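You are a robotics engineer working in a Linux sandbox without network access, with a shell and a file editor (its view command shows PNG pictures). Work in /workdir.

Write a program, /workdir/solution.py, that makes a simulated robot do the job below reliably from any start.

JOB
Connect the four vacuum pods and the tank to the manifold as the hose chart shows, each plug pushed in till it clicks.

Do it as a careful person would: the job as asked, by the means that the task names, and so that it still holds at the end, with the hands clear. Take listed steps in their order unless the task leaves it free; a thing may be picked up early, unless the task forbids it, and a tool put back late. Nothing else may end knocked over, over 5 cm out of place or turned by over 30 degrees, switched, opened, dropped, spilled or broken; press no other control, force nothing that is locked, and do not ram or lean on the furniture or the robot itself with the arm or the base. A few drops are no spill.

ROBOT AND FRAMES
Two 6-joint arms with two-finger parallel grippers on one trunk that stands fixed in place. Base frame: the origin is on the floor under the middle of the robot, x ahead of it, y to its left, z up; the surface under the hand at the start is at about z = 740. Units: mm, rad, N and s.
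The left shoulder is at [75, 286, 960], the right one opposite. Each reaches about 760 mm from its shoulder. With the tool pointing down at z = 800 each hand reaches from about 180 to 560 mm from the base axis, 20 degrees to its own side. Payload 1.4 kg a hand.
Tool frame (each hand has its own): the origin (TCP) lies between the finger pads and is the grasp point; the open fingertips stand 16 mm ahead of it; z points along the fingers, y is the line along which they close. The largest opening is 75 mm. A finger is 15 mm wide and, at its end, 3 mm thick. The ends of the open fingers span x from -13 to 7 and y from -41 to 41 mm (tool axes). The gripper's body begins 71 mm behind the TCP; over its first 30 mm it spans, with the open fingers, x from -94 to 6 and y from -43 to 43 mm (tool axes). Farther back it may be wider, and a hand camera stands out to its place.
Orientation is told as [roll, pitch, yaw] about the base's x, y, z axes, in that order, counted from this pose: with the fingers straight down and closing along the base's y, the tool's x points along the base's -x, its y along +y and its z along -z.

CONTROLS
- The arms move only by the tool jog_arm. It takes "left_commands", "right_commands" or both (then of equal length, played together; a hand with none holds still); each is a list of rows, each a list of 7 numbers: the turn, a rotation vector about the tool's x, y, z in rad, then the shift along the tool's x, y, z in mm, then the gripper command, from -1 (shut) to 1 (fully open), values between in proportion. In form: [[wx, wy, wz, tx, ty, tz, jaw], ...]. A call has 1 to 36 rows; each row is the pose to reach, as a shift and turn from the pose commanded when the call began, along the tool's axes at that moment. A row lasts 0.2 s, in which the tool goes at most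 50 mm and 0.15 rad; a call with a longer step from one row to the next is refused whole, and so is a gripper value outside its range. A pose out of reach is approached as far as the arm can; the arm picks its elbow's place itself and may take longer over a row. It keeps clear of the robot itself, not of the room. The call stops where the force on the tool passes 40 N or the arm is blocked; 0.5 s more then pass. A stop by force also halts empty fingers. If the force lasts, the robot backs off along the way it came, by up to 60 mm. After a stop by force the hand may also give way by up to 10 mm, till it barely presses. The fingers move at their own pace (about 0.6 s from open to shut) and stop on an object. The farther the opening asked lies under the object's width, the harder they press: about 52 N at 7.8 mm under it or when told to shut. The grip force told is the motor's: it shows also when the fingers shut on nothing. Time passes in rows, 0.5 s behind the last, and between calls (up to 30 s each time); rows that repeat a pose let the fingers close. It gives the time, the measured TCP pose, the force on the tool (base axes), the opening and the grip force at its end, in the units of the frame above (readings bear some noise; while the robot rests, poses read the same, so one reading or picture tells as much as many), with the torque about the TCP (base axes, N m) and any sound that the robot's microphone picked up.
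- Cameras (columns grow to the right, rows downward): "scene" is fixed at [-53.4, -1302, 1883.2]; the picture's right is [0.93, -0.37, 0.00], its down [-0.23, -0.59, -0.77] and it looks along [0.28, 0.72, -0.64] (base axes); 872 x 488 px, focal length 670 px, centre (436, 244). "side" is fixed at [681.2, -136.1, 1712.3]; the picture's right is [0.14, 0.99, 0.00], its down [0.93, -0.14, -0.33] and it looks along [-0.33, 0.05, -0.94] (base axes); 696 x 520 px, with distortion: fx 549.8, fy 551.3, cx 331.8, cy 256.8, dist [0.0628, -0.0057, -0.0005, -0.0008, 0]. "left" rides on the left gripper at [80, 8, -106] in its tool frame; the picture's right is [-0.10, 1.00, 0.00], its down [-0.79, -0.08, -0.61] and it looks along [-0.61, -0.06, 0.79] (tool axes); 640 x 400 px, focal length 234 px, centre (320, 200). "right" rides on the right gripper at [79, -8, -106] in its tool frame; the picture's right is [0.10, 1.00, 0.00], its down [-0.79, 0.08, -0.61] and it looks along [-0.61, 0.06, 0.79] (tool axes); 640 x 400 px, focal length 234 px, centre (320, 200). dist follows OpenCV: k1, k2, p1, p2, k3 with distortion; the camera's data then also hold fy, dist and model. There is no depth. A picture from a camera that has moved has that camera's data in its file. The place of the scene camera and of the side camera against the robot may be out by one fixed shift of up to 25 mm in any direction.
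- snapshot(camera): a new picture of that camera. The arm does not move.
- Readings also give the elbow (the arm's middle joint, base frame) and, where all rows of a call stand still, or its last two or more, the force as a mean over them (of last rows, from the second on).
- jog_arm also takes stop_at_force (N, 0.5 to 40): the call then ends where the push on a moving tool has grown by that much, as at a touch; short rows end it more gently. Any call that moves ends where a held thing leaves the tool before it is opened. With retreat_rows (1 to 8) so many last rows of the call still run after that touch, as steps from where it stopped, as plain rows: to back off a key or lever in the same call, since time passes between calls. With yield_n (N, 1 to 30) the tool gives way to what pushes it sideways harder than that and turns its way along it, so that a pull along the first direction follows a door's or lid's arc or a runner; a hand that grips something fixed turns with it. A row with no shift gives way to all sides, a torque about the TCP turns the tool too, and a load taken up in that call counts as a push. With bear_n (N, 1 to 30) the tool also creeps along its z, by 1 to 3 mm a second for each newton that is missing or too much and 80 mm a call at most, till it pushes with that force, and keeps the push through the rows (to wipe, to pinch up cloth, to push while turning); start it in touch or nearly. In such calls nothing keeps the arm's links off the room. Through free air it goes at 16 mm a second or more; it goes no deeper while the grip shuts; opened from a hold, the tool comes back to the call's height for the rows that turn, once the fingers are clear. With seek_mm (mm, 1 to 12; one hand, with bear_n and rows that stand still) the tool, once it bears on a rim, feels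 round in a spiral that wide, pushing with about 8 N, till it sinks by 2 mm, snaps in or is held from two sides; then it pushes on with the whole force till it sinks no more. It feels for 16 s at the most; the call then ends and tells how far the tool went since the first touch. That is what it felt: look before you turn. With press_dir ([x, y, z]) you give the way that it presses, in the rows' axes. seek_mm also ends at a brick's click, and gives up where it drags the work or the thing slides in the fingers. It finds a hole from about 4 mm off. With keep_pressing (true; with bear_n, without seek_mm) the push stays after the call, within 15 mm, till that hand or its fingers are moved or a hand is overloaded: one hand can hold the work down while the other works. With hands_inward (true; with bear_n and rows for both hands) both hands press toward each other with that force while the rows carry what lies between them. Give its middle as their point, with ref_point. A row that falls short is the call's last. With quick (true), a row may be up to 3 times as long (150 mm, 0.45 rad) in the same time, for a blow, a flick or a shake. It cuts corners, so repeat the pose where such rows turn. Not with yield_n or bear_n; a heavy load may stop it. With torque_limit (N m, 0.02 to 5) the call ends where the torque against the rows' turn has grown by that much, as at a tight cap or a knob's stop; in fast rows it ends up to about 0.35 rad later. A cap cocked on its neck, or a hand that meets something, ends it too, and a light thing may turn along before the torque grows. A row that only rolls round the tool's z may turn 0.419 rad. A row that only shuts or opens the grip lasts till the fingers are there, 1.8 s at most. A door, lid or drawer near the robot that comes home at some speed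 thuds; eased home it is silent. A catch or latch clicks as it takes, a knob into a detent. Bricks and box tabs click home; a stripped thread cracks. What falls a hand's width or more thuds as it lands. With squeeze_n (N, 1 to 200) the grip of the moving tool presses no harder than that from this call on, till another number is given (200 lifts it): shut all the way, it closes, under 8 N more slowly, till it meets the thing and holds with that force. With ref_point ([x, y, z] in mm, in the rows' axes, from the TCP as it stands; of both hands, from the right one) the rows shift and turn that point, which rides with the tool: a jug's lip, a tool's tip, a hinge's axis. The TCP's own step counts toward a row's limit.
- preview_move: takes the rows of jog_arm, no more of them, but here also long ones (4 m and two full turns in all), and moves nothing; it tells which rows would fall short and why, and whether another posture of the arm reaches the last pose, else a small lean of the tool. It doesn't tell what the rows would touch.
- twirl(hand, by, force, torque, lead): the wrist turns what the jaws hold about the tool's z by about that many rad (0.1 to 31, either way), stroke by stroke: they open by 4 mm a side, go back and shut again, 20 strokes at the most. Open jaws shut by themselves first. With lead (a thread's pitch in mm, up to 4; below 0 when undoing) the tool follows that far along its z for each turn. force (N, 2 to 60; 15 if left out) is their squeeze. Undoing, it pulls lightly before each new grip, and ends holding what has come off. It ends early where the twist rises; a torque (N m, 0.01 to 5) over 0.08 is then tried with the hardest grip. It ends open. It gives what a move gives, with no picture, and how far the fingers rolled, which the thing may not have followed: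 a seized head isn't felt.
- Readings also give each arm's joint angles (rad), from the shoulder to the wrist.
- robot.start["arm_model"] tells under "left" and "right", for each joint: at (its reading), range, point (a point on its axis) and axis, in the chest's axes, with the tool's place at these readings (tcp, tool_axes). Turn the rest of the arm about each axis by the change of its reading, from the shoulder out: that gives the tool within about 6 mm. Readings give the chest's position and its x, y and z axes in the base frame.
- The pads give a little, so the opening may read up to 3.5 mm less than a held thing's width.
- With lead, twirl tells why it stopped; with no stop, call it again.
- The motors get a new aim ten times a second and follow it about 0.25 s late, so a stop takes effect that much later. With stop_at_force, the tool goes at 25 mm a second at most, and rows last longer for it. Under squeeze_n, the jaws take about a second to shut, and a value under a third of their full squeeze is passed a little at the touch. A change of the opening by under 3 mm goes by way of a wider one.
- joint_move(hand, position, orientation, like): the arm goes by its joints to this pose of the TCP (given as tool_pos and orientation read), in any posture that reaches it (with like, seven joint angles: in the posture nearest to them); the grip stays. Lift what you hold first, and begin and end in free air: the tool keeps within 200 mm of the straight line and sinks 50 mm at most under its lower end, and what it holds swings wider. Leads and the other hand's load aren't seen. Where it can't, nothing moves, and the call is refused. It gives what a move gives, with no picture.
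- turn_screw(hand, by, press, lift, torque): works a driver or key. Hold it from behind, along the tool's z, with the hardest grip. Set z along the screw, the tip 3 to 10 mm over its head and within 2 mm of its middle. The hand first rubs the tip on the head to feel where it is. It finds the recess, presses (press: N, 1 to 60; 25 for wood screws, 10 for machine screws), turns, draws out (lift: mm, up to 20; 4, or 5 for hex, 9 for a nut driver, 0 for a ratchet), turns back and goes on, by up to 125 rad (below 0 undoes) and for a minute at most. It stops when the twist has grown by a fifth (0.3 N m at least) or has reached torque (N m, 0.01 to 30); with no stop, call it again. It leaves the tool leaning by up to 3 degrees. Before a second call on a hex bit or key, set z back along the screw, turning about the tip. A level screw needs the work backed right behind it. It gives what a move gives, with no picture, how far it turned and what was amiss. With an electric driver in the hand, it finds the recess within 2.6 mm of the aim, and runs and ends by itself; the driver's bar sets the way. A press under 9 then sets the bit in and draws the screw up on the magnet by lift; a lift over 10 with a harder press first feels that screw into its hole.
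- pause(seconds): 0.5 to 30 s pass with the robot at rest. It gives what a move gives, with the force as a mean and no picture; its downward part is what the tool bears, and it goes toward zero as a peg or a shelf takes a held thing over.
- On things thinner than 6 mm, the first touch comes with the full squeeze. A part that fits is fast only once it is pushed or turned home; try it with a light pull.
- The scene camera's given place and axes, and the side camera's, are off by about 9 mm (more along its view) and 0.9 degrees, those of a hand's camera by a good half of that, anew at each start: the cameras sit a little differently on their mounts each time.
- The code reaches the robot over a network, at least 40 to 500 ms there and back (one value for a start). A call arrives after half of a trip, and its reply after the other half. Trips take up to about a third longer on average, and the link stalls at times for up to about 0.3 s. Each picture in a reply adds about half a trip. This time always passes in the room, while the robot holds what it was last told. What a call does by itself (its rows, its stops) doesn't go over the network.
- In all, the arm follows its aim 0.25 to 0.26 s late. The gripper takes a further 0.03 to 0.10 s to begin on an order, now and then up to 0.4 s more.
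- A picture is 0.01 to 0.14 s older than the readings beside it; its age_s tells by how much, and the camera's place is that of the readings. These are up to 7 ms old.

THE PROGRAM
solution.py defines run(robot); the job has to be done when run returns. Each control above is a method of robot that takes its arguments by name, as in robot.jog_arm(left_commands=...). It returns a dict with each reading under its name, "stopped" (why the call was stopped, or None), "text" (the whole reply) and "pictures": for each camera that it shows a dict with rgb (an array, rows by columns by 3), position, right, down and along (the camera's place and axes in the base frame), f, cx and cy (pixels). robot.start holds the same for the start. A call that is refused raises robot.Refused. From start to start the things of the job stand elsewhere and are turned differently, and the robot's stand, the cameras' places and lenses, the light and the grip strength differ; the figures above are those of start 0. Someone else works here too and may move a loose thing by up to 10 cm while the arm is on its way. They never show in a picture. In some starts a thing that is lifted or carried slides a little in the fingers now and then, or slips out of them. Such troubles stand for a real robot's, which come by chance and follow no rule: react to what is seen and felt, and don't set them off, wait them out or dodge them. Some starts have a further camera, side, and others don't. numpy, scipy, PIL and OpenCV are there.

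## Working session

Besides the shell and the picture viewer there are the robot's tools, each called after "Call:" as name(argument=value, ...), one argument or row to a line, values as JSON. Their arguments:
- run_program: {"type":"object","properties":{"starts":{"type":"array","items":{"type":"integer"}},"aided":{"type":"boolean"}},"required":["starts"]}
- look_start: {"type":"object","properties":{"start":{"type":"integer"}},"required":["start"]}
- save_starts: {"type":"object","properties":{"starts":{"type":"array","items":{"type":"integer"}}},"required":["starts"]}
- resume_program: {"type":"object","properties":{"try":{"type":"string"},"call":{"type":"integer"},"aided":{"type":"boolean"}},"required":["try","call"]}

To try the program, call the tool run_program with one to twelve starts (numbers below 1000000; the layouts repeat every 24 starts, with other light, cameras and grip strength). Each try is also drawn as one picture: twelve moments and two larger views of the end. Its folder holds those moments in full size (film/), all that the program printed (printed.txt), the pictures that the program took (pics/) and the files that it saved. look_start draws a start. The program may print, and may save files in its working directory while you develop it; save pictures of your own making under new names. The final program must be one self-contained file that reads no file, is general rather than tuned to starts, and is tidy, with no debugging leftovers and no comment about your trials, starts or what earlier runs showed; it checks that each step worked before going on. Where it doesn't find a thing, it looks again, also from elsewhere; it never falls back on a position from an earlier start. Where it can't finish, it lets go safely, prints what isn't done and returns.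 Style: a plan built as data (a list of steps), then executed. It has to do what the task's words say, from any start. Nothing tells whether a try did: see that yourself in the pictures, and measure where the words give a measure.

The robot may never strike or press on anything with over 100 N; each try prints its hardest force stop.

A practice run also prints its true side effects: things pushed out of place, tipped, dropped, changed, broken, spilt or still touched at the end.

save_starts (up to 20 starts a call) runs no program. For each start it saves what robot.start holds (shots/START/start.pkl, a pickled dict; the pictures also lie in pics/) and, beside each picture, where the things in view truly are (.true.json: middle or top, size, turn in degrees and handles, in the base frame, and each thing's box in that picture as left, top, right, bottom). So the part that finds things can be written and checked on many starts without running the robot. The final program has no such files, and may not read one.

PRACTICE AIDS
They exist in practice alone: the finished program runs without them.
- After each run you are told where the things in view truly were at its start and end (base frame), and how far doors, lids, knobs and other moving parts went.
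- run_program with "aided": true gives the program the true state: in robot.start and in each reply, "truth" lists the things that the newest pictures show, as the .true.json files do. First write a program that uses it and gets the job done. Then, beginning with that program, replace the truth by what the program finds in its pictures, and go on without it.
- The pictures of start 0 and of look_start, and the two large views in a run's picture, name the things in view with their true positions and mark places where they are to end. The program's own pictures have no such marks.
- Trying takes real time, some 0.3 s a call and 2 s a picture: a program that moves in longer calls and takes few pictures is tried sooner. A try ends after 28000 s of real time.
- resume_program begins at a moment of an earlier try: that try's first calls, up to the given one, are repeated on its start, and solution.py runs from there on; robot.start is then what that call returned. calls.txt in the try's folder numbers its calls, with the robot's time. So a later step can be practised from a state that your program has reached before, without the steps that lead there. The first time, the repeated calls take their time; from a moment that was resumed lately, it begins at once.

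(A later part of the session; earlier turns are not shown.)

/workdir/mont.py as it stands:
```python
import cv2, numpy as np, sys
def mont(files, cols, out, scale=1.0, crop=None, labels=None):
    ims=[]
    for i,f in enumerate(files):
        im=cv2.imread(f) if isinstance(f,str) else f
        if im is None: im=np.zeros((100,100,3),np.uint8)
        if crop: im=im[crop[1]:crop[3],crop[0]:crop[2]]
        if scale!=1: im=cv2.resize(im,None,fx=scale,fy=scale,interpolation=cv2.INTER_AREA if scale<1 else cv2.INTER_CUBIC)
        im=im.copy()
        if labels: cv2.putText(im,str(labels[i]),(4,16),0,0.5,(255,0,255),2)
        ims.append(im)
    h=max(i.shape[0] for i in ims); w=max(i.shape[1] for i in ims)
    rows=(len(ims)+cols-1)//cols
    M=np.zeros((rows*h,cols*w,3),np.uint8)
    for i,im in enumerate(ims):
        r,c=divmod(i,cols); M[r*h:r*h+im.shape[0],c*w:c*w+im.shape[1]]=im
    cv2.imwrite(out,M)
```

View /workdir/v/a.png

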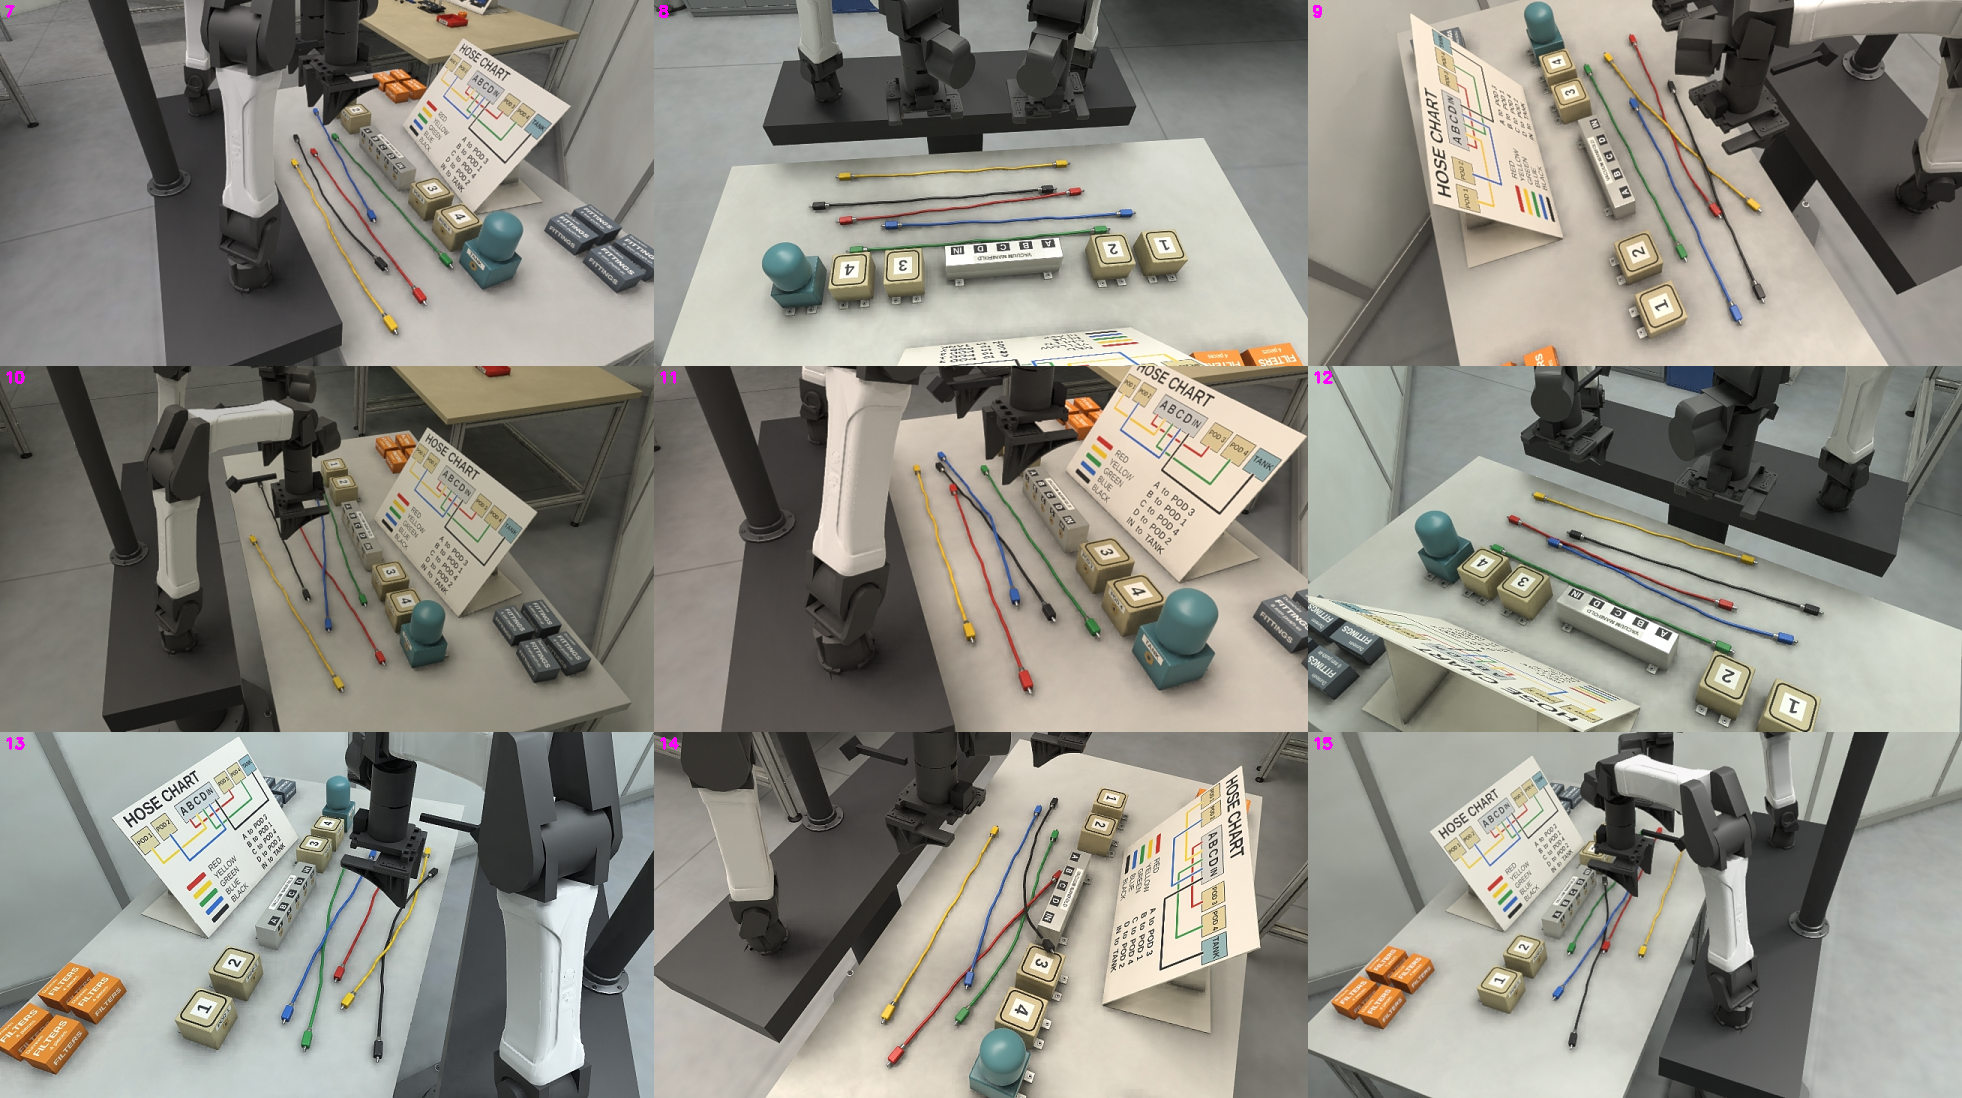

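View /workdir/v/b.png

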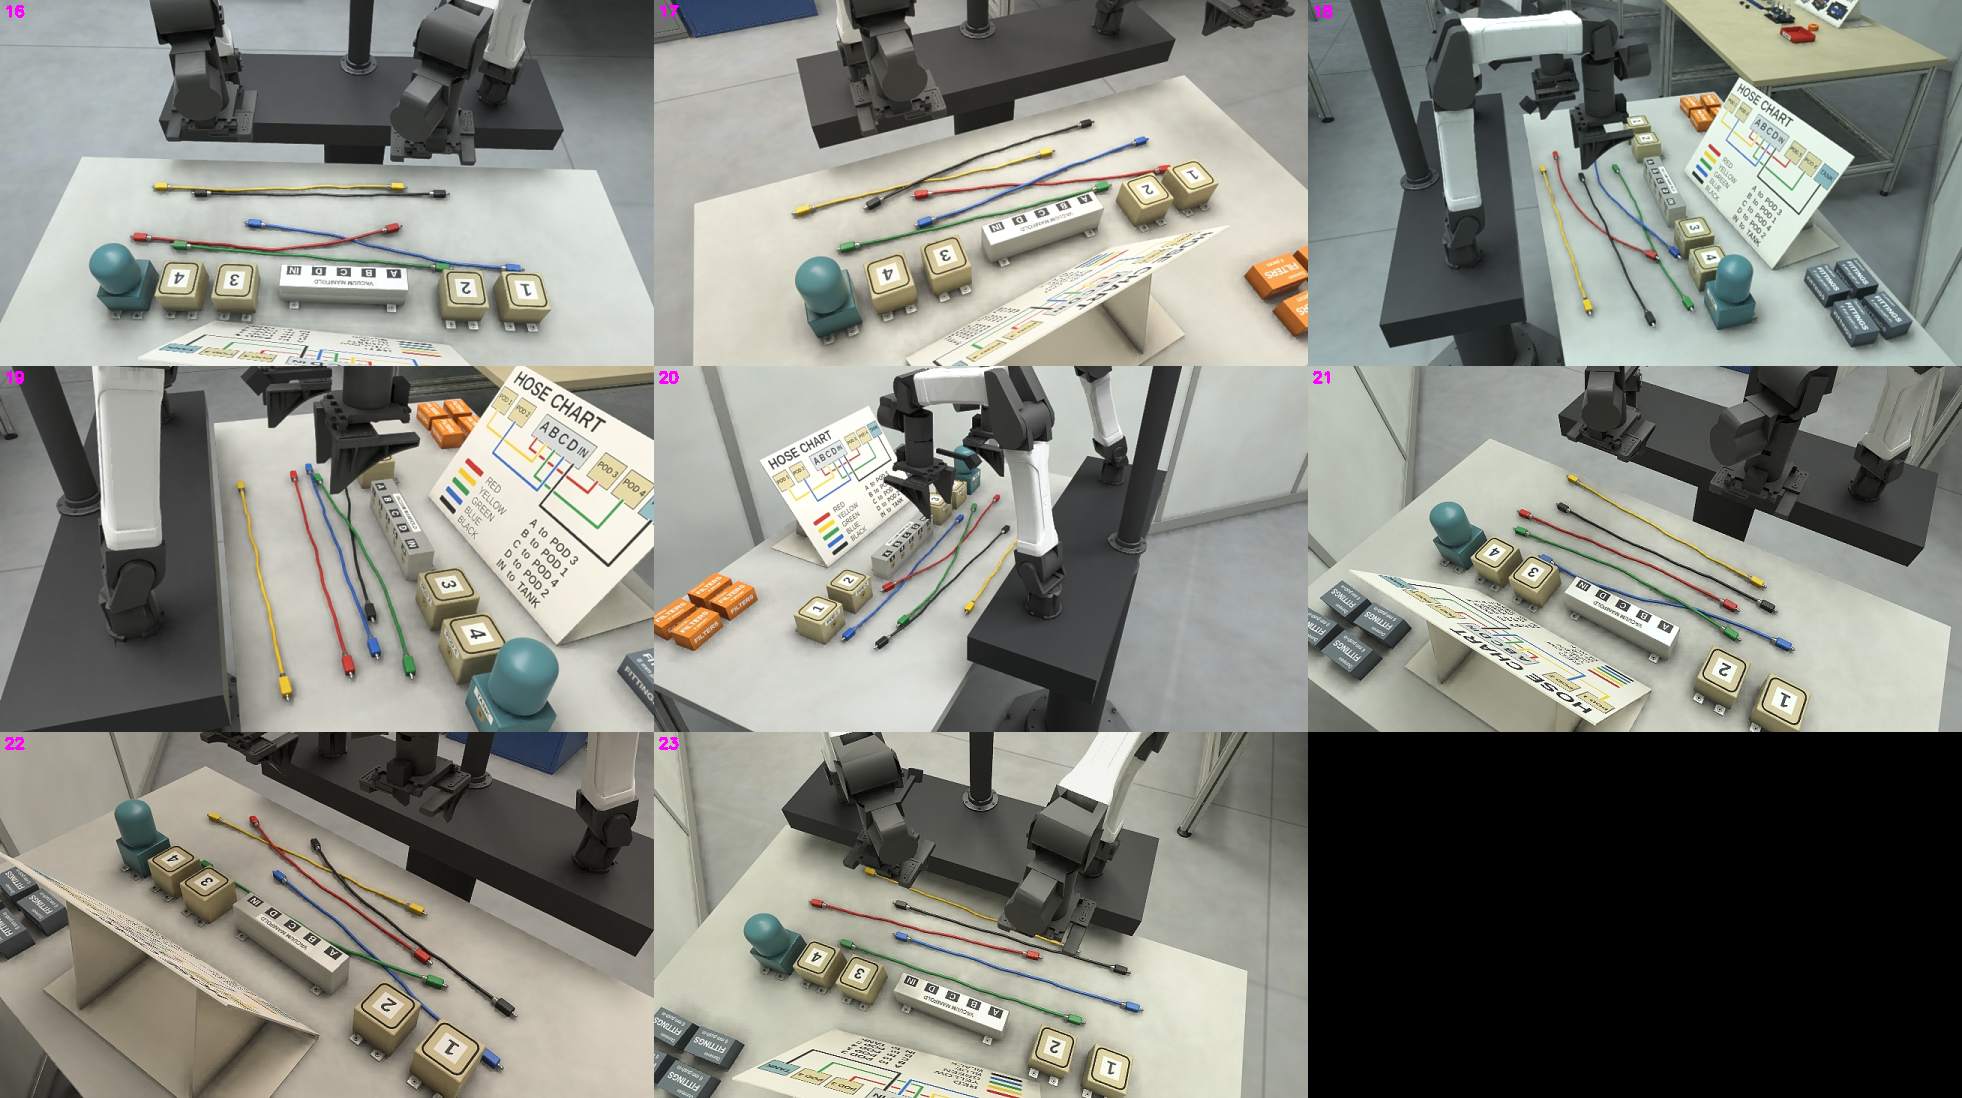

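```bash
cd /workdir; cat > devlib.py <<'E'
import numpy as np, cv2, time, pickle, os
from scipy.spatial.transform import Rotation as Rot
R0=np.diag([-1.,1,-1])
def rpy2R(o): return Rot.from_euler('xyz',o).as_matrix()@R0
def R2rpy(R): return Rot.from_matrix(R@R0).as_euler('xyz')
def toolR(yaw,tilt): return rpy2R([0,-np.radians(tilt),np.radians(yaw)])
class Arm:
    def __init__(s,robot,side):
        s.r=robot;s.side=side;s.last=robot.start
        s.p=np.array(robot.start[side+'_tool_pos'],float);s.R=rpy2R(robot.start[side+'_orientation']);s.jaw=1.
    def meas(s): return np.array(s.last[s.side+'_tool_pos']),rpy2R(s.last[s.side+'_orientation'])
    def go(s,p=None,R=None,jaw=None,step=40,rstep=0.12,hold=0,**kw):
        p=s.p if p is None else np.array(p,float); R=s.R if R is None else R
        if jaw is not None: s.jaw=jaw
        d=s.R.T@(p-s.p); w=Rot.from_matrix(s.R.T@R).as_rotvec()
        n=max(1,int(np.ceil(max(np.linalg.norm(d)/step,np.linalg.norm(w)/rstep))))
        rows=[[*(w*k/n),*(d*k/n),s.jaw] for k in range(1,n+1)]
        rows+= [rows[-1]]*hold
        t=time.time()
        s.last=s.r.jog_arm(**{s.side+'_commands':[[float(x) for x in r] for r in rows]},**kw)
        s.p,s.R=p,R
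        m,mR=s.meas()
        print(s.side,'go',p.round(1),'meas',m,'err',(m-p).round(1),np.degrees(Rot.from_matrix(mR@R.T).as_rotvec()).round(1),'F',s.last[s.side+'_contact_force'],'gap',s.last[s.side+'_finger_gap'],'stop',s.last['stopped'],'t',s.last['t'],'rt %.1f'%(time.time()-t),list(s.last['pictures']))
        return s.last
E
cat > solution.py <<'E'
import sys; sys.path.insert(0,'/workdir')
from devlib import *
def run(robot):
    print(os.getcwd(), type(robot), [a for a in dir(robot) if not a.startswith('_')])
    L=Arm(robot,'left');R=Arm(robot,'right')
    r=L.go([250,300,1000],toolR(0,0))
    print(r['text']); print({k:v for k,v in r.items() if k not in('text','pictures','truth')})
    r=robot.preview_move(left_commands=[[0,0,0,0,0,0,1],[0,0,0,-500,0,0,1]]); print(r)
    for p,t in [([400,-200,900],25),([430,-110,830],25),([470,-110,790],25),([470,-280,790],25),([470,-430,800],25)]:
        r=R.go(p,toolR(0,t))
        t0=time.time(); s=robot.snapshot(camera='right'); print('snap',time.time()-t0,s['text'], list(s))
    R.go(jaw=-0.6,hold=3)
    robot.snapshot(camera='right')
    robot.snapshot(camera='scene')
    robot.snapshot(camera='side')
E
```

```text
(no output)
```

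Call:
run_program(
  starts=[0],
  aided=true,
)

```text
start 0: the program ran to its end; ended at 13 s after 16 calls; force stops 0; side effects: none; picture: runs/003_start0/film.png
truly, at the start (base frame, mm): red hose middle [384.0, -190.0, 746.0]; red hose plug middle [330.0, 63.0, 748.0], turned -66.0 degrees; red hose plug middle [397.0, -451.0, 747.0], turned 107.0 degrees; yellow hose middle [265.0, -76.0, 744.0]; yellow hose plug middle [246.0, 185.0, 747.0], turned 17.0 degrees; yellow hose plug middle [285.0, -337.0, 747.0], turned 152.0 degrees; green hose middle [449.0, -162.0, 746.0]; green hose plug middle [486.0, 97.0, 747.0], turned 95.0 degrees; green hose plug middle [439.0, -422.0, 747.0], turned 82.0 degrees; blue hose middle [414.0, -31.0, 744.0]; blue hose plug middle [370.0, 227.0, 747.0], turned 100.0 degrees; blue hose plug middle [489.0, -280.0, 747.0], turned 139.0 degrees; black hose middle [387.0, 11.0, 746.0]; black hose plug middle [474.0, 256.0, 747.0], turned 45.0 degrees; black hose plug middle [330.0, -241.0, 747.0], turned 156.0 degrees; hose chart middle [765.0, -195.0, 873.0], turned -85.0 degrees
truly, at the end (base frame, mm): red hose middle [384.0, -190.0, 746.0]; red hose plug middle [330.0, 63.0, 748.0], turned -66.0 degrees; red hose plug middle [397.0, -451.0, 747.0], turned 107.0 degrees; yellow hose middle [265.0, -76.0, 744.0]; yellow hose plug middle [246.0, 185.0, 747.0], turned 17.0 degrees; yellow hose plug middle [285.0, -337.0, 747.0], turned 152.0 degrees; green hose middle [449.0, -162.0, 746.0]; green hose plug middle [486.0, 97.0, 747.0], turned 95.0 degrees; green hose plug middle [439.0, -422.0, 747.0], turned 82.0 degrees; blue hose middle [414.0, -31.0, 744.0]; blue hose plug middle [370.0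, 227.0, 747.0], turned 100.0 degrees; blue hose plug middle [489.0, -280.0, 747.0], turned 139.0 degrees; black hose middle [387.0, 11.0, 746.0]; black hose plug middle [474.0, 256.0, 747.0], turned 45.0 degrees; black hose plug middle [330.0, -241.0, 747.0], turned 156.0 degrees; fitting pack middle [780.0, -470.0, 760.0], turned -88.0 degrees
 -422.0, 747.0], 'size': [15.0, 15.0, 46.0], 'yaw': 82.0, 'tilt': 90, 'foot_top_z': [740.0, 755.0]}, {'name': 'blue hose', 'centre': [414.0, -31.0, 744.0], 'corners': [[373.0, 206.0, 747.0], [481.0, -261.0, 747.0], [481.0, -261.0, 747.0], [373.0, 206.0, 747.0]], 'top_z': 747.0}, {'name': 'blue hose plug', 'centre': [370.0, 227.0, 747.0], 'size': [15.0, 15.0, 46.0], 'yaw': 100.0, 'tilt': 90, 'foot_top_z': [740.0, 755.0]}, {'name': 'blue hose plug', 'centre': [489.0, -280.0, 747.0], 'size': [15.0, 15.0, 46.0], 'yaw': 139.0, 'tilt': 90, 'foot_top_z': [740.0, 755.0]}, {'name': 'black hose', 'centre': [387.0, 11.0, 746.0], 'corners': [[330.0, -220.0, 747.0], [330.0, -220.0, 747.0], [468.0, 237.0, 747.0], [468.0, 237.0, 747.0]], 'top_z': 749.0}, {'name': 'black hose plug', 'centre': [474.0, 256.0, 747.0], 'size': [15.0, 15.0, 46.0], 'yaw': 45.0, 'tilt': 90, 'foot_top_z': [740.0, 755.0]}, {'name': 'black hose plug', 'centre': [330.0, -241.0, 747.0], 'size': [15.0, 15.0, 46.0], 'yaw': 156.0, 'tilt': 90, 'foot_top_z': [740.0, 755.0]}, {'name': 'hose chart', 'centre': [765.0, -195.0, 873.0], 'size': [420.0, 193.0, 265.0], 'yaw': -85.0, 'tilt': 0, 'foot_top_z': [740.0, 1005.0]}], 'pictures': {}}
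right go [ 400. -200.  900.] meas [ 388.2 -202.6  899.2] err [-11.8  -2.6  -0.8] [-0.   3.3  0.3] F [4.8, 1.1, -0.1] gap 75.2 stop None t 3.7 rt 1.1 []
snap 1.5285420417785645 taken ['stopped', 'text', 'taken', 'truth', 'pictures']
right go [ 430. -110.  830.] meas [ 423.2 -110.9  828. ] err [-6.8 -0.9 -2. ] [-0.2  1.1  1.1] F [-4.3, -2.8, -0.2] gap 75.2 stop None t 5.2 rt 1.4 []
snap 1.5287821292877197 taken ['stopped', 'text', 'taken', 'truth', 'pictures']
right go [ 470. -110.  790.] meas [ 467. -112.  791.] err [-3. -2.  1.] [-0.4  0.4 -0.9] F [-5.1, -2.6, 2.1] gap 75.2 stop None t 6.5 rt 1.2 []
snap 1.0820395946502686 taken ['stopped', 'text', 'taken', 'truth', 'pictures']
right go [ 470. -280.  790.] meas [ 465.3 -280.5  789.3] err [-4.7 -0.5 -0.7] [-0.5  0.8 -1.6] F [5.7, 1.0, -2.4] gap 75.2 stop None t 8.4 rt 1.5 []
snap 1.0718798637390137 taken ['stopped', 'text', 'taken', 'truth', 'pictures']
right go [ 470. -430.  800.] meas [ 472.4 -432.7  803.2] err [ 2.4 -2.7  3.2] [-0.8 -0.9 -1.7] F [-5.8, 1.9, 1.4] gap 75.2 stop None t 10.2 rt 1.3 []
snap 1.0504090785980225 taken ['stopped', 'text', 'taken', 'truth', 'pictures']
right go [ 470. -430.  800.] meas [ 471.2 -431.4  803.2] err [ 1.2 -1.4  3.2] [-0.3 -0.5 -0.5] F [-3.5, 2.0, 1.9] gap 15.3 stop None t 12.3 rt 2.0 []
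```

```bash
cd /workdir; ls runs/003_start0 runs/003_start0/pics; cut -c1-900 runs/003_start0/printed.txt | head -30 | grep -v "^right go"; cat runs/003_start0/calls.txt | cut -c1-200; python3 -c "
from mont import *
import glob
fs=sorted(glob.glob('runs/003_start0/pics/*_right.png'))
print(fs)
mont(fs[-6:],2,'v/a.png',scale=1.4)
"
```

```text
runs/003_start0:
calls.txt
film
film.png
pics
printed.txt
solution.py

runs/003_start0/pics:
000_left.json
000_left.png
000_right.json
000_right.png
000_scene.json
000_scene.png
000_side.json
000_side.png
004_right.json
004_right.png
007_right.json
007_right.png
009_right.json
009_right.png
011_right.json
011_right.png
013_right.json
013_right.png
016_right.json
016_right.png
017_scene.json
017_scene.png
018_side.json
018_side.png
/workdir/runs/003_start0 <class '__main__.Robot'> ['Refused', 'start']
left go [ 250.  300. 1000.] meas [ 251.9  299.8 1002.2] err [ 1.9 -0.2  2.2] [ 0.6 -0.6  1.1] F [3.0, -1.0, 0.5] gap 75.3 stop None t 2.1 rt 1.6 []
t: 2.1
left_tool_pos: [251.9, 299.8, 1002.2]
left_orientation: [0.011, -0.01, 0.019]
left_contact_force: [3.0, -1.0, 0.5]
left_wrist_torque: [0.06, -0.07, 0.09]
left_finger_gap: 75.3
left_grip_force: 0.1
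left_joint angles: [0.005, -0.143, 0.0, 1.869, 1.407, 1.581, 0.024]
left_elbow: [42.9, 300.7, 1222.2]
right_tool_pos: [338.7, -203.4, 981.0]
right_orientation: [0.009, -0.005, 0.009]
right_contact_force: [-0.7, -0.5, -0.2]
right_wrist_torque: [0.05, -0.01, -0.01]
right_finger_gap: 75.2
right_grip_force: 0.0
right_joint angles: [0.288, 0.241, 0.0, 1.55, 1.344, 1.564, 0.279]
right_elbow: [139.3, -276.5, 1214.0]
left joints allow a turn about the tool's z of: [2.269, -2.094]
chest position: [0.1, -0.0, 960.0]
chest axes: [[1.0, 0.0, 0.0], [0.0, 1.0, 0.0], [0.0, 0.0, 1.0]]
{'stopped': None, 't': 2.1, 'left_tool_pos': [251.9, 299.8, 1002.2], 'left_orientation': [0.011, -0.01, 0.019], 'left_contact_force': [3.0, -1.0, 0.5], 'left_wrist_torque': [0.06, -0.07, 0.09], 'left_finger_gap': 75.3, 'left_grip_force': 0.1, 'left_joint angles': [0.005, -0.143, 0.0, 1.869, 1.407, 1.581, 0.024], 'left_elbow': [42.9, 300.7, 1222.2], 'right_tool_pos': [338.7, -203.4, 981.0], 'right_orientation': [0.009, -0.005, 0.009], 'right_contact_force': [-0.7, -0.5, -0.2], 'right_wrist_torque': [0.05, -0.01, -0.01], 'right_finger_gap': 75.2, 'right_grip_force': 0.0, 'right_joint angles': [0.288, 0.241, 0.0, 1.55, 1.344, 1.564, 0.279], 'right_elbow': [139.3, -276.5, 1214.0], "left joints allow a turn about the tool's z of": [2.269, -2.094], 'chest position': [0.1, -0.0, 960.0], 'chest axes': [[1.0, 0.0, 0.0], [0.0, 1.0, 0.0], [0.0, 0.0, 1.0]]}
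{'stopped': None, 'text': 'left hand would fall short: row 2 (row 2: joint 4 at its end (1 is at the shoulder); short by 331.0 mm and 0.0 rad; no clear posture reaches the last pose from here)', 'left hand would fall short': 'row 2 (row 2: joint 4 at its end (1 is at the shoulder); short by 331.0 mm and 0.0 rad; no clear posture reaches the last pose from here)', 'truth': [{'name': 'red hose', 'centre': [384.0, -190.0, 746.0], 'corners': [[339.0, 44.0, 750.0], [396.0, -430.0, 747.0], [396.0, -430.0, 747.0], [339.0, 44.0, 750.0]], 'top_z': 750.0}, {'name': 'red hose plug', 'centre': [330.0, 63.0, 748.0], 'size': [15.0, 15.0, 46.0], 'yaw': -66.0, 'tilt': 86, 'foot_top_z': [739.0, 757.0]}, {'name': 'red hose plug', 'centre': [397.0, -451.0, 747.0], 'size': [15.0, 15.0, 46.0], 'yaw': 107.0, 'tilt': 90, 'foot_top_z': [740.0, 755.0]}, {'name': 'yellow hose', 'centre': [265.0, -76.0, 744.0], 'c
snap 1.5285420417785645 taken ['stopped', 'text', 'taken', 'truth', 'pictures']
snap 1.5287821292877197 taken ['stopped', 'text', 'taken', 'truth', 'pictures']
snap 1.0820395946502686 taken ['stopped', 'text', 'taken', 'truth', 'pictures']
1 2.1 s jog_arm
2 2.2 s preview_move
3 3.7 s jog_arm
4 3.9 s snapshot
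5 5.2 s jog_arm
6 5.4 s snapshot
7 6.5 s jog_arm
8 6.7 s snapshot
9 8.4 s jog_arm
10 8.6 s snapshot
11 10.2 s jog_arm
12 10.3 s snapshot
13 12.3 s jog_arm
14 12.5 s snapshot
15 12.7 s snapshot
16 13.0 s snapshot
['runs/003_start0/pics/000_right.png', 'runs/003_start0/pics/004_right.png', 'runs/003_start0/pics/007_right.png', 'runs/003_start0/pics/009_right.png', 'runs/003_start0/pics/011_right.png', 'runs/003_start0/pics/013_right.png', 'runs/003_start0/pics/016_right.png']
```

View /workdir/v/a.png

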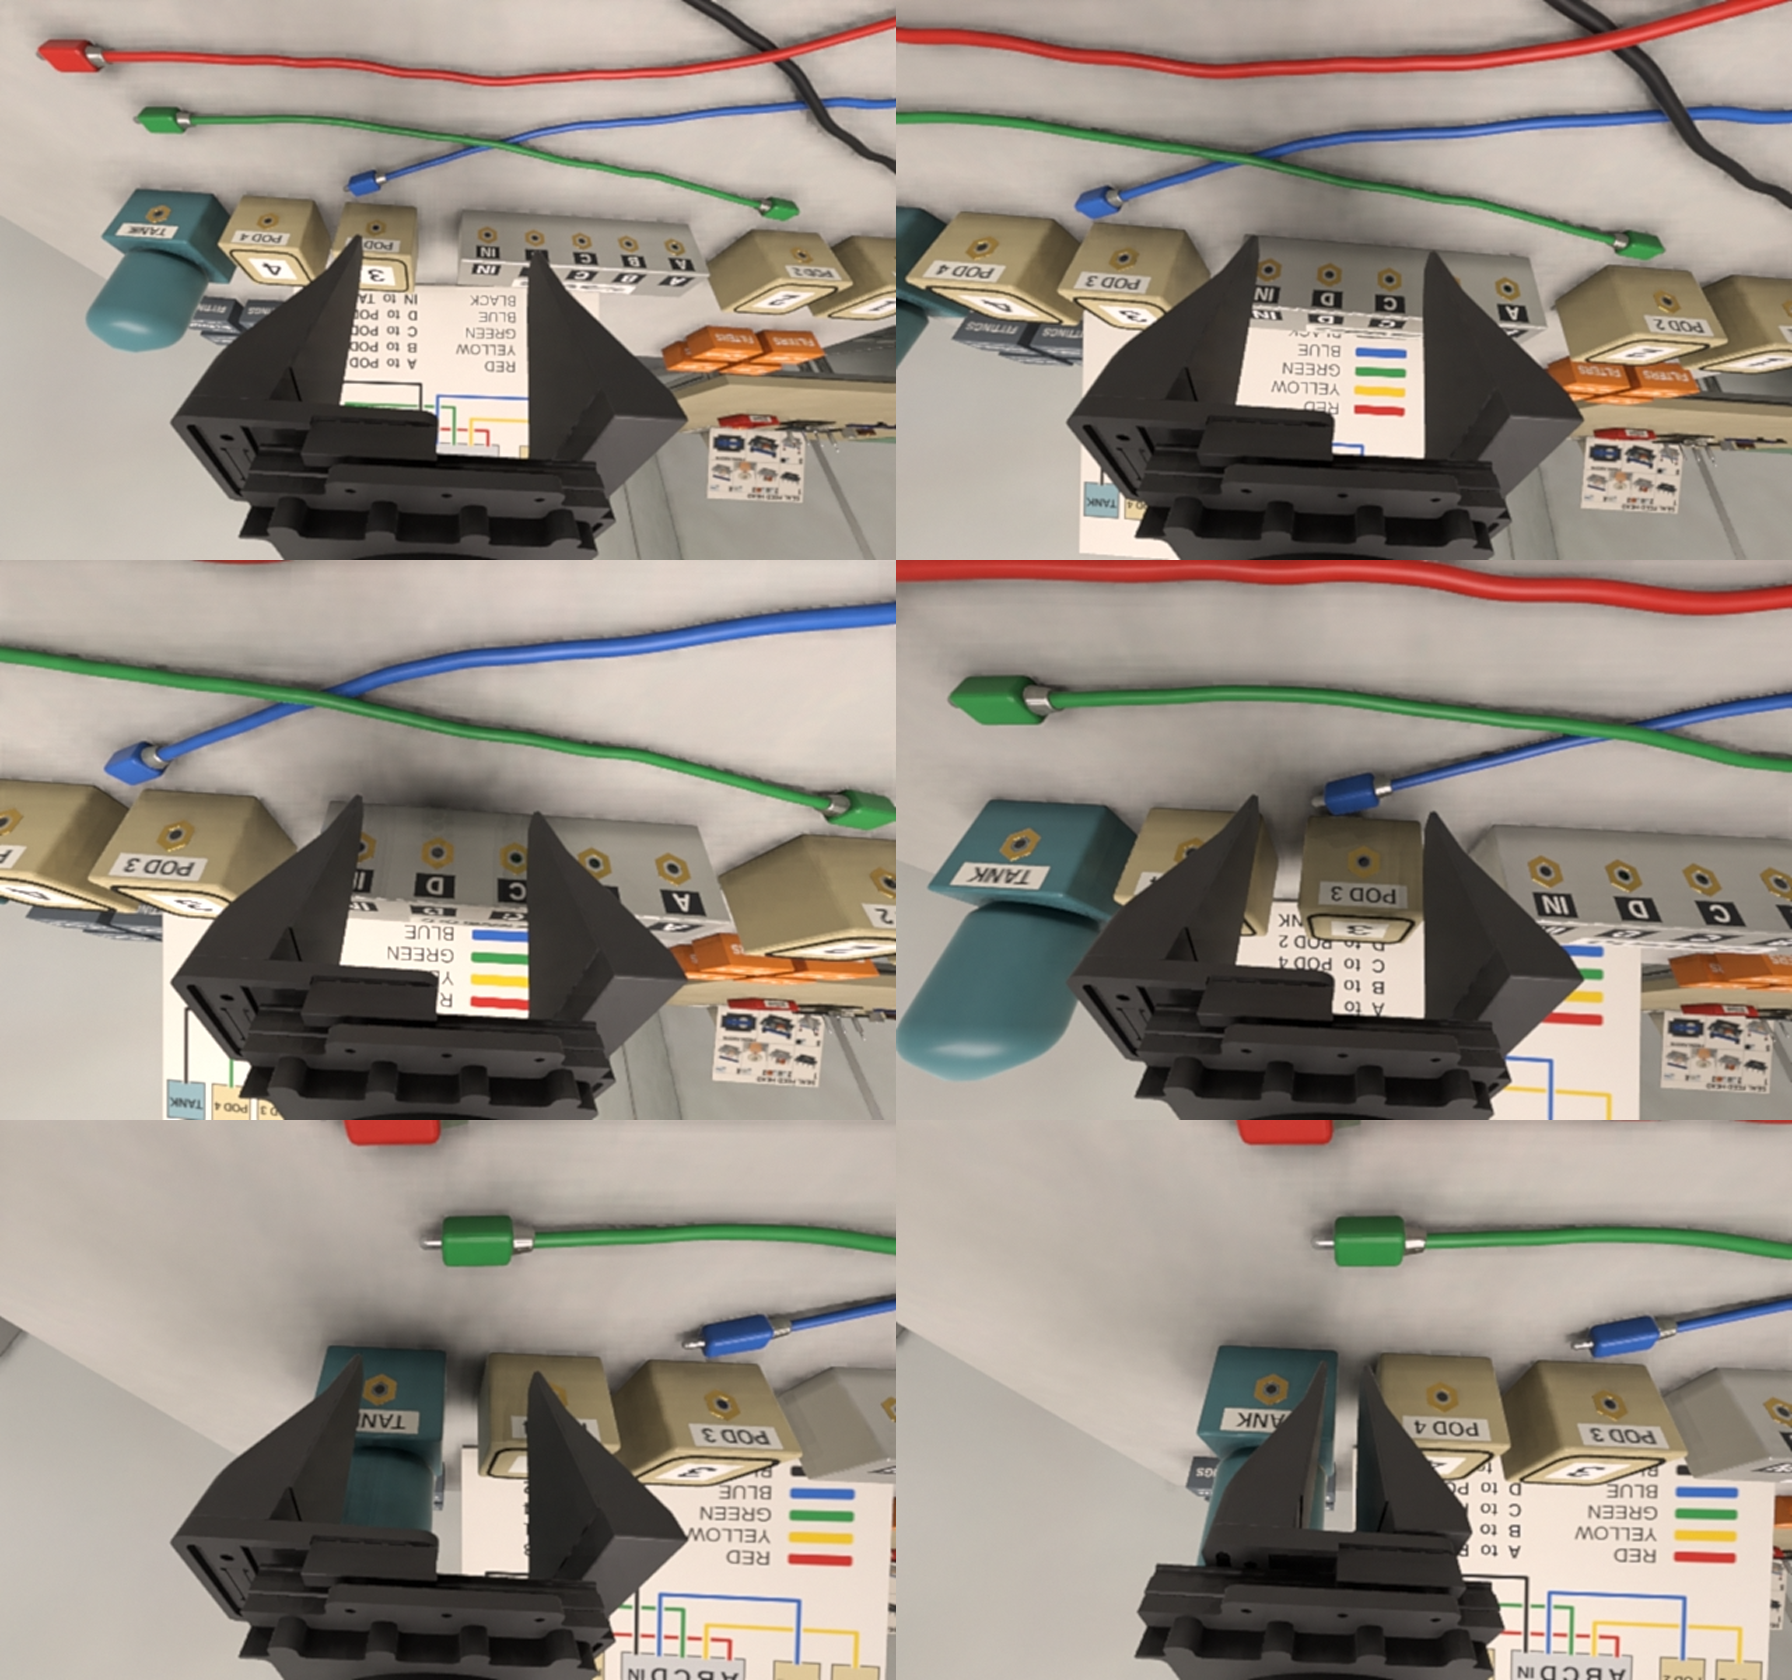

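```bash
cd /workdir; python3 -c "
from mont import *
a=cv2.imread('runs/003_start0/pics/013_right.png'); b=cv2.imread('runs/003_start0/pics/009_right.png'); c=cv2.imread('runs/003_start0/pics/011_right.png')
mont([a[55:125,290:410],a[150:220,220:340],b[170:240,280:400],c[70:140,25:145]],2,'v/a.png',scale=6)
"
```

```text
(no output)
```

View /workdir/v/a.png

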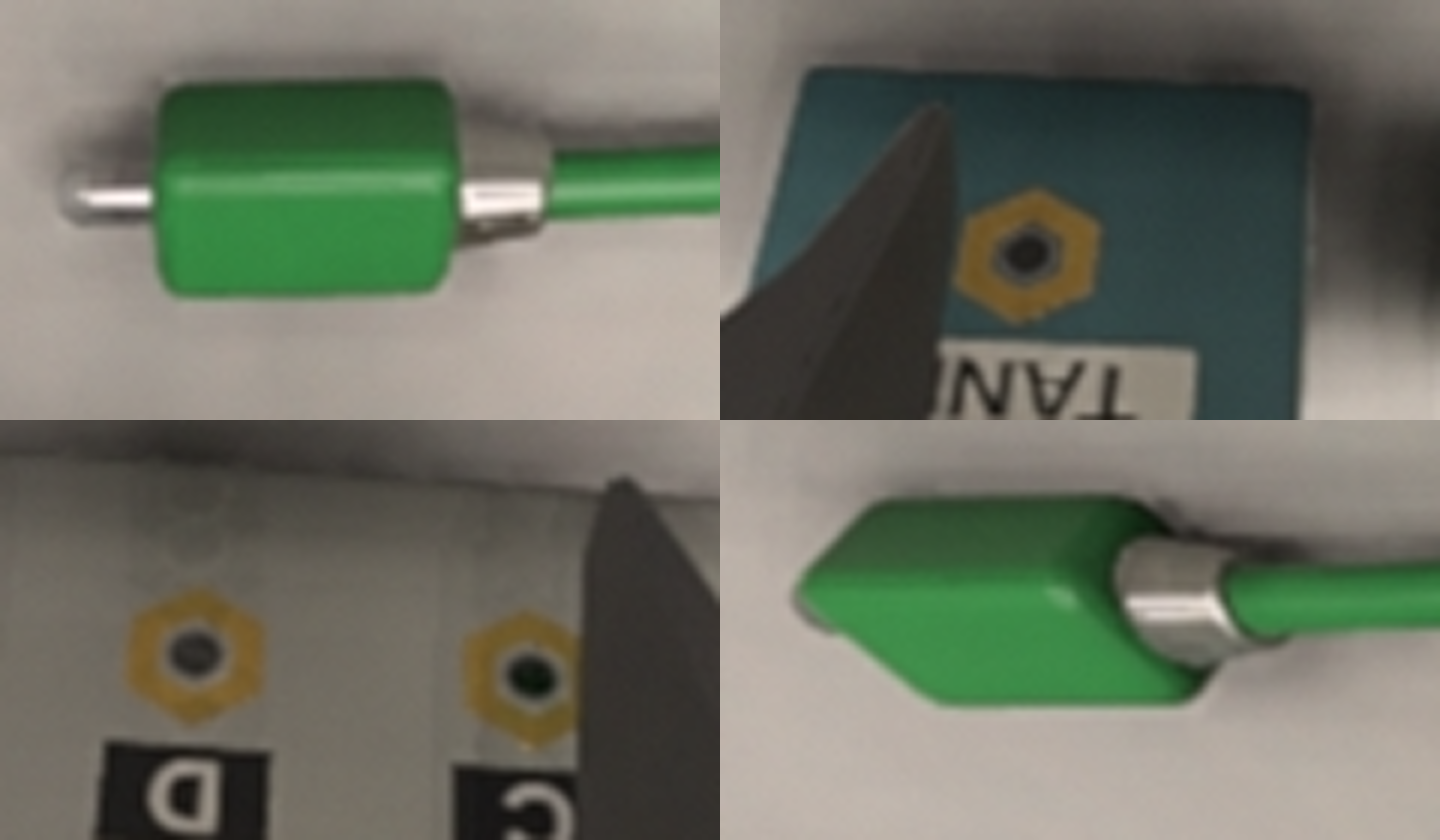

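```bash
cd /workdir; cat >> devlib.py <<'E'
IDX=[0,1,3,4,5,6]
class Kin:
    def __init__(s,start,side):
        m=start['arm_model'][side]
        C=np.array(start['chest axes']).T; c=np.array(start['chest position'])
        s.q0=np.array(m['at'])[IDX]; s.rng=np.array(m['range'])[IDX]
        s.pt=np.array(m['point'])[IDX]@C.T+c; ax=np.array(m['axis'])[IDX]@C.T; s.ax=ax/np.linalg.norm(ax,axis=1)[:,None]
        s.p0=C@np.array(m['tcp'])+c; s.R0=Rot.from_matrix(C@np.array(m['tool_axes']).T).as_matrix()
    def fk(s,q,jac=False):
        R=np.eye(3);t=np.zeros(3);A=[];P=[]
        for i in range(6):
            A.append(R@s.ax[i]);P.append(R@s.pt[i]+t)
            Ri=cv2.Rodrigues(s.ax[i]*(q[i]-s.q0[i]))[0]
            t=t+R@(s.pt[i]-Ri@s.pt[i]);R=R@Ri
        p=R@s.p0+t;R=R@s.R0
        if not jac: return p,R
        A=np.array(A);return p,R,np.vstack([np.cross(A,p-np.array(P)).T,A.T])
    def ik(s,p,R,q):
        q=np.array(q,float)
        for _ in range(60):
            a,B,J=s.fk(q,True);e=np.r_[p-a,200*cv2.Rodrigues(R@B.T)[0].ravel()];J=J*np.array([1,1,1,200,200,200])[:,None]
            if np.abs(e).max()<0.01:break
            dq=np.linalg.solve(J.T@J+25*np.eye(6),J.T@e);dq*=min(1,0.4/np.abs(dq).max());q=np.clip(q+dq,s.rng[:,0],s.rng[:,1])
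        return q,np.linalg.norm(e)
E
cat > solution.py <<'E'
import sys; sys.path.insert(0,'/workdir')
from devlib import *
np.set_printoptions(suppress=True,linewidth=200)
def run(robot):
    L=Arm(robot,'left');R=Arm(robot,'right');K=Kin(robot.start,'right')
    L.go([250,300,1000],toolR(0,0))
    def rep(tag):
        q=np.array(R.last['right_joint angles'])[IDX];m,mR=R.meas();p,B=K.fk(q)
        qm,_=K.ik(m,mR,q);qc,_=K.ik(R.p,R.R,q)
        print('   ',tag,'fk-meas',(p-m).round(1),'qmeas',(qm*1000).round(0),'cmd-meas mrad',((qc-qm)*1000).round(1))
    R.go([400,-200,900],toolR(0,20));rep('a')
    R.last=robot.pause(seconds=1);rep('pause')
    R.last=robot.pause(seconds=2);rep('pause')
    R.go([450,-200,800],hold=2);rep('b')
    for d in [(0,0,-2),(0,0,-2),(0,0,-2),(0,0,2),(0,0,2),(0,0,2),(0,0,2),(0,2,0),(0,2,0),(0,2,0),(0,-2,0),(0,-2,0),(0,-2,0),(0,-2,0),(3,0,0),(3,0,0),(3,0,0),(-3,0,0),(-3,0,0),(-3,0,0),(-3,0,0)]:
        R.go(R.p+d);rep(d)
    qc,_=K.ik(R.p,R.R,np.array(R.last['right_joint angles'])[IDX])
    for sg in (1,-1,1,-1):
        p,B=K.fk(qc+sg*np.array([.04,.04,.04,.07,.07,.07]));R.go(p,B,hold=1);rep(sg)
    for k in range(3):
        rows=[]
        for a in (1,-.8,.62,-.46,.33,-.22,.12,0,0):
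            p,B=K.fk(qc+a*np.array([.015,.015,.015,.04,.04,.04])*(1 if k!=1 else -1))
            rows.append([*map(float,Rot.from_matrix(R.R.T@B).as_rotvec()),*map(float,R.R.T@(p-R.p)),1])
        R.last=robot.jog_arm(right_commands=rows,quick=True);R.p,R.R=p,B;rep('dither');print(R.meas()[0]-R.p)
E
```

```text
(no output)
```

Call:
run_program(
  starts=[0],
)

```text
start 0: the program ran to its end; ended at 41 s after 33 calls; force stops 0; side effects: none; picture: runs/004_start0/film.png
truly, at the start (base frame, mm): red hose middle [384.0, -190.0, 746.0]; red hose plug middle [330.0, 63.0, 748.0], turned -66.0 degrees; red hose plug middle [397.0, -451.0, 747.0], turned 107.0 degrees; yellow hose middle [265.0, -76.0, 744.0]; yellow hose plug middle [246.0, 185.0, 747.0], turned 17.0 degrees; yellow hose plug middle [285.0, -337.0, 747.0], turned 152.0 degrees; green hose middle [449.0, -162.0, 746.0]; green hose plug middle [486.0, 97.0, 747.0], turned 95.0 degrees; green hose plug middle [439.0, -422.0, 747.0], turned 82.0 degrees; blue hose middle [414.0, -31.0, 744.0]; blue hose plug middle [370.0, 227.0, 747.0], turned 100.0 degrees; blue hose plug middle [489.0, -280.0, 747.0], turned 139.0 degrees; black hose middle [387.0, 11.0, 746.0]; black hose plug middle [474.0, 256.0, 747.0], turned 45.0 degrees; black hose plug middle [330.0, -241.0, 747.0], turned 156.0 degrees; hose chart middle [765.0, -195.0, 873.0], turned -85.0 degrees
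truly, at the end (base frame, mm): red hose middle [384.0, -190.0, 746.0]; red hose plug middle [330.0, 63.0, 748.0], turned -66.0 degrees; red hose plug middle [397.0, -451.0, 747.0], turned 107.0 degrees; yellow hose middle [265.0, -76.0, 744.0]; yellow hose plug middle [246.0, 185.0, 747.0], turned 17.0 degrees; yellow hose plug middle [285.0, -337.0, 747.0], turned 152.0 degrees; green hose middle [449.0, -162.0, 746.0]; green hose plug middle [486.0, 97.0, 747.0], turned 95.0 degrees; green hose plug middle [439.0, -422.0, 747.0], turned 82.0 degrees; blue hose middle [414.0, -31.0, 744.0]; blue hose plug middle [370.0, 227.0, 747.0], turned 100.0 degrees; blue hose plug middle [489.0, -280.0, 747.0], turned 139.0 degrees; black hose middle [387.0, 11.0, 746.0]; black hose plug middle [474.0, 256.0, 747.0], turned 45.0 degrees; black hose plug middle [330.0, -241.0, 747.0], turned 156.0 degrees; hose chart middle [765.0, -195.0, 873.0], turned -85.0 degrees
. 1842.  398. 1662.  246.] cmd-meas mrad [-1.7 -7.4  8.3 -0.5 -6.3 -8.2]
right go [ 453. -202.  802.] meas [ 453.  -202.6  800.3] err [ 0.  -0.6 -1.7] [-0.3  0.3 -0.5] F [6.6, 1.4, -3.2] gap 75.2 stop None t 25.9 rt 0.9 []
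    (-3, 0, 0) fk-meas [0.3 0.3 0.4] qmeas [ 254.  554. 1858.  398. 1663.  247.] cmd-meas mrad [-0.1 -8.2  6.8 -6.3 -5.7 -7.4]
right go [ 450. -202.  802.] meas [ 448.8 -203.2  799.6] err [-1.2 -1.2 -2.4] [-0.4  0.6 -0.4] F [6.8, 2.7, -2.4] gap 75.2 stop None t 26.7 rt 1.5 []
    (-3, 0, 0) fk-meas [0.2 0.6 0.4] qmeas [ 256.  546. 1875.  394. 1663.  247.] cmd-meas mrad [ 0.3 -8.5  4.6 -8.  -5.9 -5.5]
right go [ 447. -202.  802.] meas [ 444.7 -203.3  799.5] err [-2.3 -1.3 -2.5] [-0.4  0.9 -0.2] F [6.8, 1.5, -1.5] gap 75.2 stop None t 27.6 rt 0.9 []
    (-3, 0, 0) fk-meas [-0.2 -0.  -0.5] qmeas [ 257.  537. 1889.  395. 1662.  246.] cmd-meas mrad [  0.6  -9.2   6.1 -14.4  -3.4  -2.8]
right go [ 408.1 -206.4  777.6] meas [ 410.1 -205.2  780.3] err [2.  1.2 2.7] [ 0.4 -0.8  0.5] F [-2.0, -0.7, 2.4] gap 75.2 stop None t 28.9 rt 0.9 []
    1 fk-meas [-0.3 -0.1 -0.1] qmeas [ 298.  557. 1940.  439. 1724.  306.] cmd-meas mrad [-0.4 11.1 -5.7 10.8  4.   7.2]
right go [ 484.5 -201.2  832.6] meas [ 482.1 -202.3  829.9] err [-2.4 -1.1 -2.7] [-0.6  0.7 -0.8] F [5.1, 2.0, -2.5] gap 75.2 stop None t 30.4 rt 1.3 []
    -1 fk-meas [0.4 0.3 0.3] qmeas [ 221.  494. 1854.  320. 1602.  184.] cmd-meas mrad [ -3.   -5.4   1.  -10.1 -14.1 -11.2]
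right go [ 408.1 -206.4  777.6] meas [ 409.1 -202.8  778.6] err [1.  3.6 1. ] [ 0.8 -0.6  0.7] F [-1.4, -0.3, 3.0] gap 75.2 stop None t 31.8 rt 1.3 []
    1 fk-meas [ 0.3  0.1 -0.1] qmeas [ 302.  561. 1942.  435. 1717.  307.] cmd-meas mrad [-4.1  7.4 -7.7 15.4 11.3  5.7]
right go [ 484.5 -201.2  832.6] meas [ 481.6 -203.   829.2] err [-2.9 -1.8 -3.4] [-0.4  0.9 -0.8] F [-1.0, 0.4, -1.8] gap 75.2 stop None t 33.3 rt 1.6 []
    -1 fk-meas [0.3 0.2 0. ] qmeas [ 218.  494. 1855.  321. 1598.  184.] cmd-meas mrad [ -0.2  -6.1  -0.3 -10.4 -10.2 -10.8]
    dither fk-meas [-0.2 -0.  -0.2] qmeas [ 258.  527. 1897.  379. 1655.  238.] cmd-meas mrad [ 0.1  1.3 -1.7  1.3  3.6  4.8]
[-0.29999418  0.3000006   0.09998702]
    dither fk-meas [-0.1 -0.1  0.2] qmeas [ 258.  526. 1898.  381. 1656.  241.] cmd-meas mrad [ 0.3  2.  -2.9 -0.7  2.2  2. ]
[-0.99999418 -0.0999994  -0.00001298]
    dither fk-meas [0.2 0.1 0.4] qmeas [ 260.  528. 1890.  382. 1662.  246.] cmd-meas mrad [-2.   0.3  4.6 -1.9 -4.2 -3.5]
[1.30000582 0.6000006  1.19998702]
```

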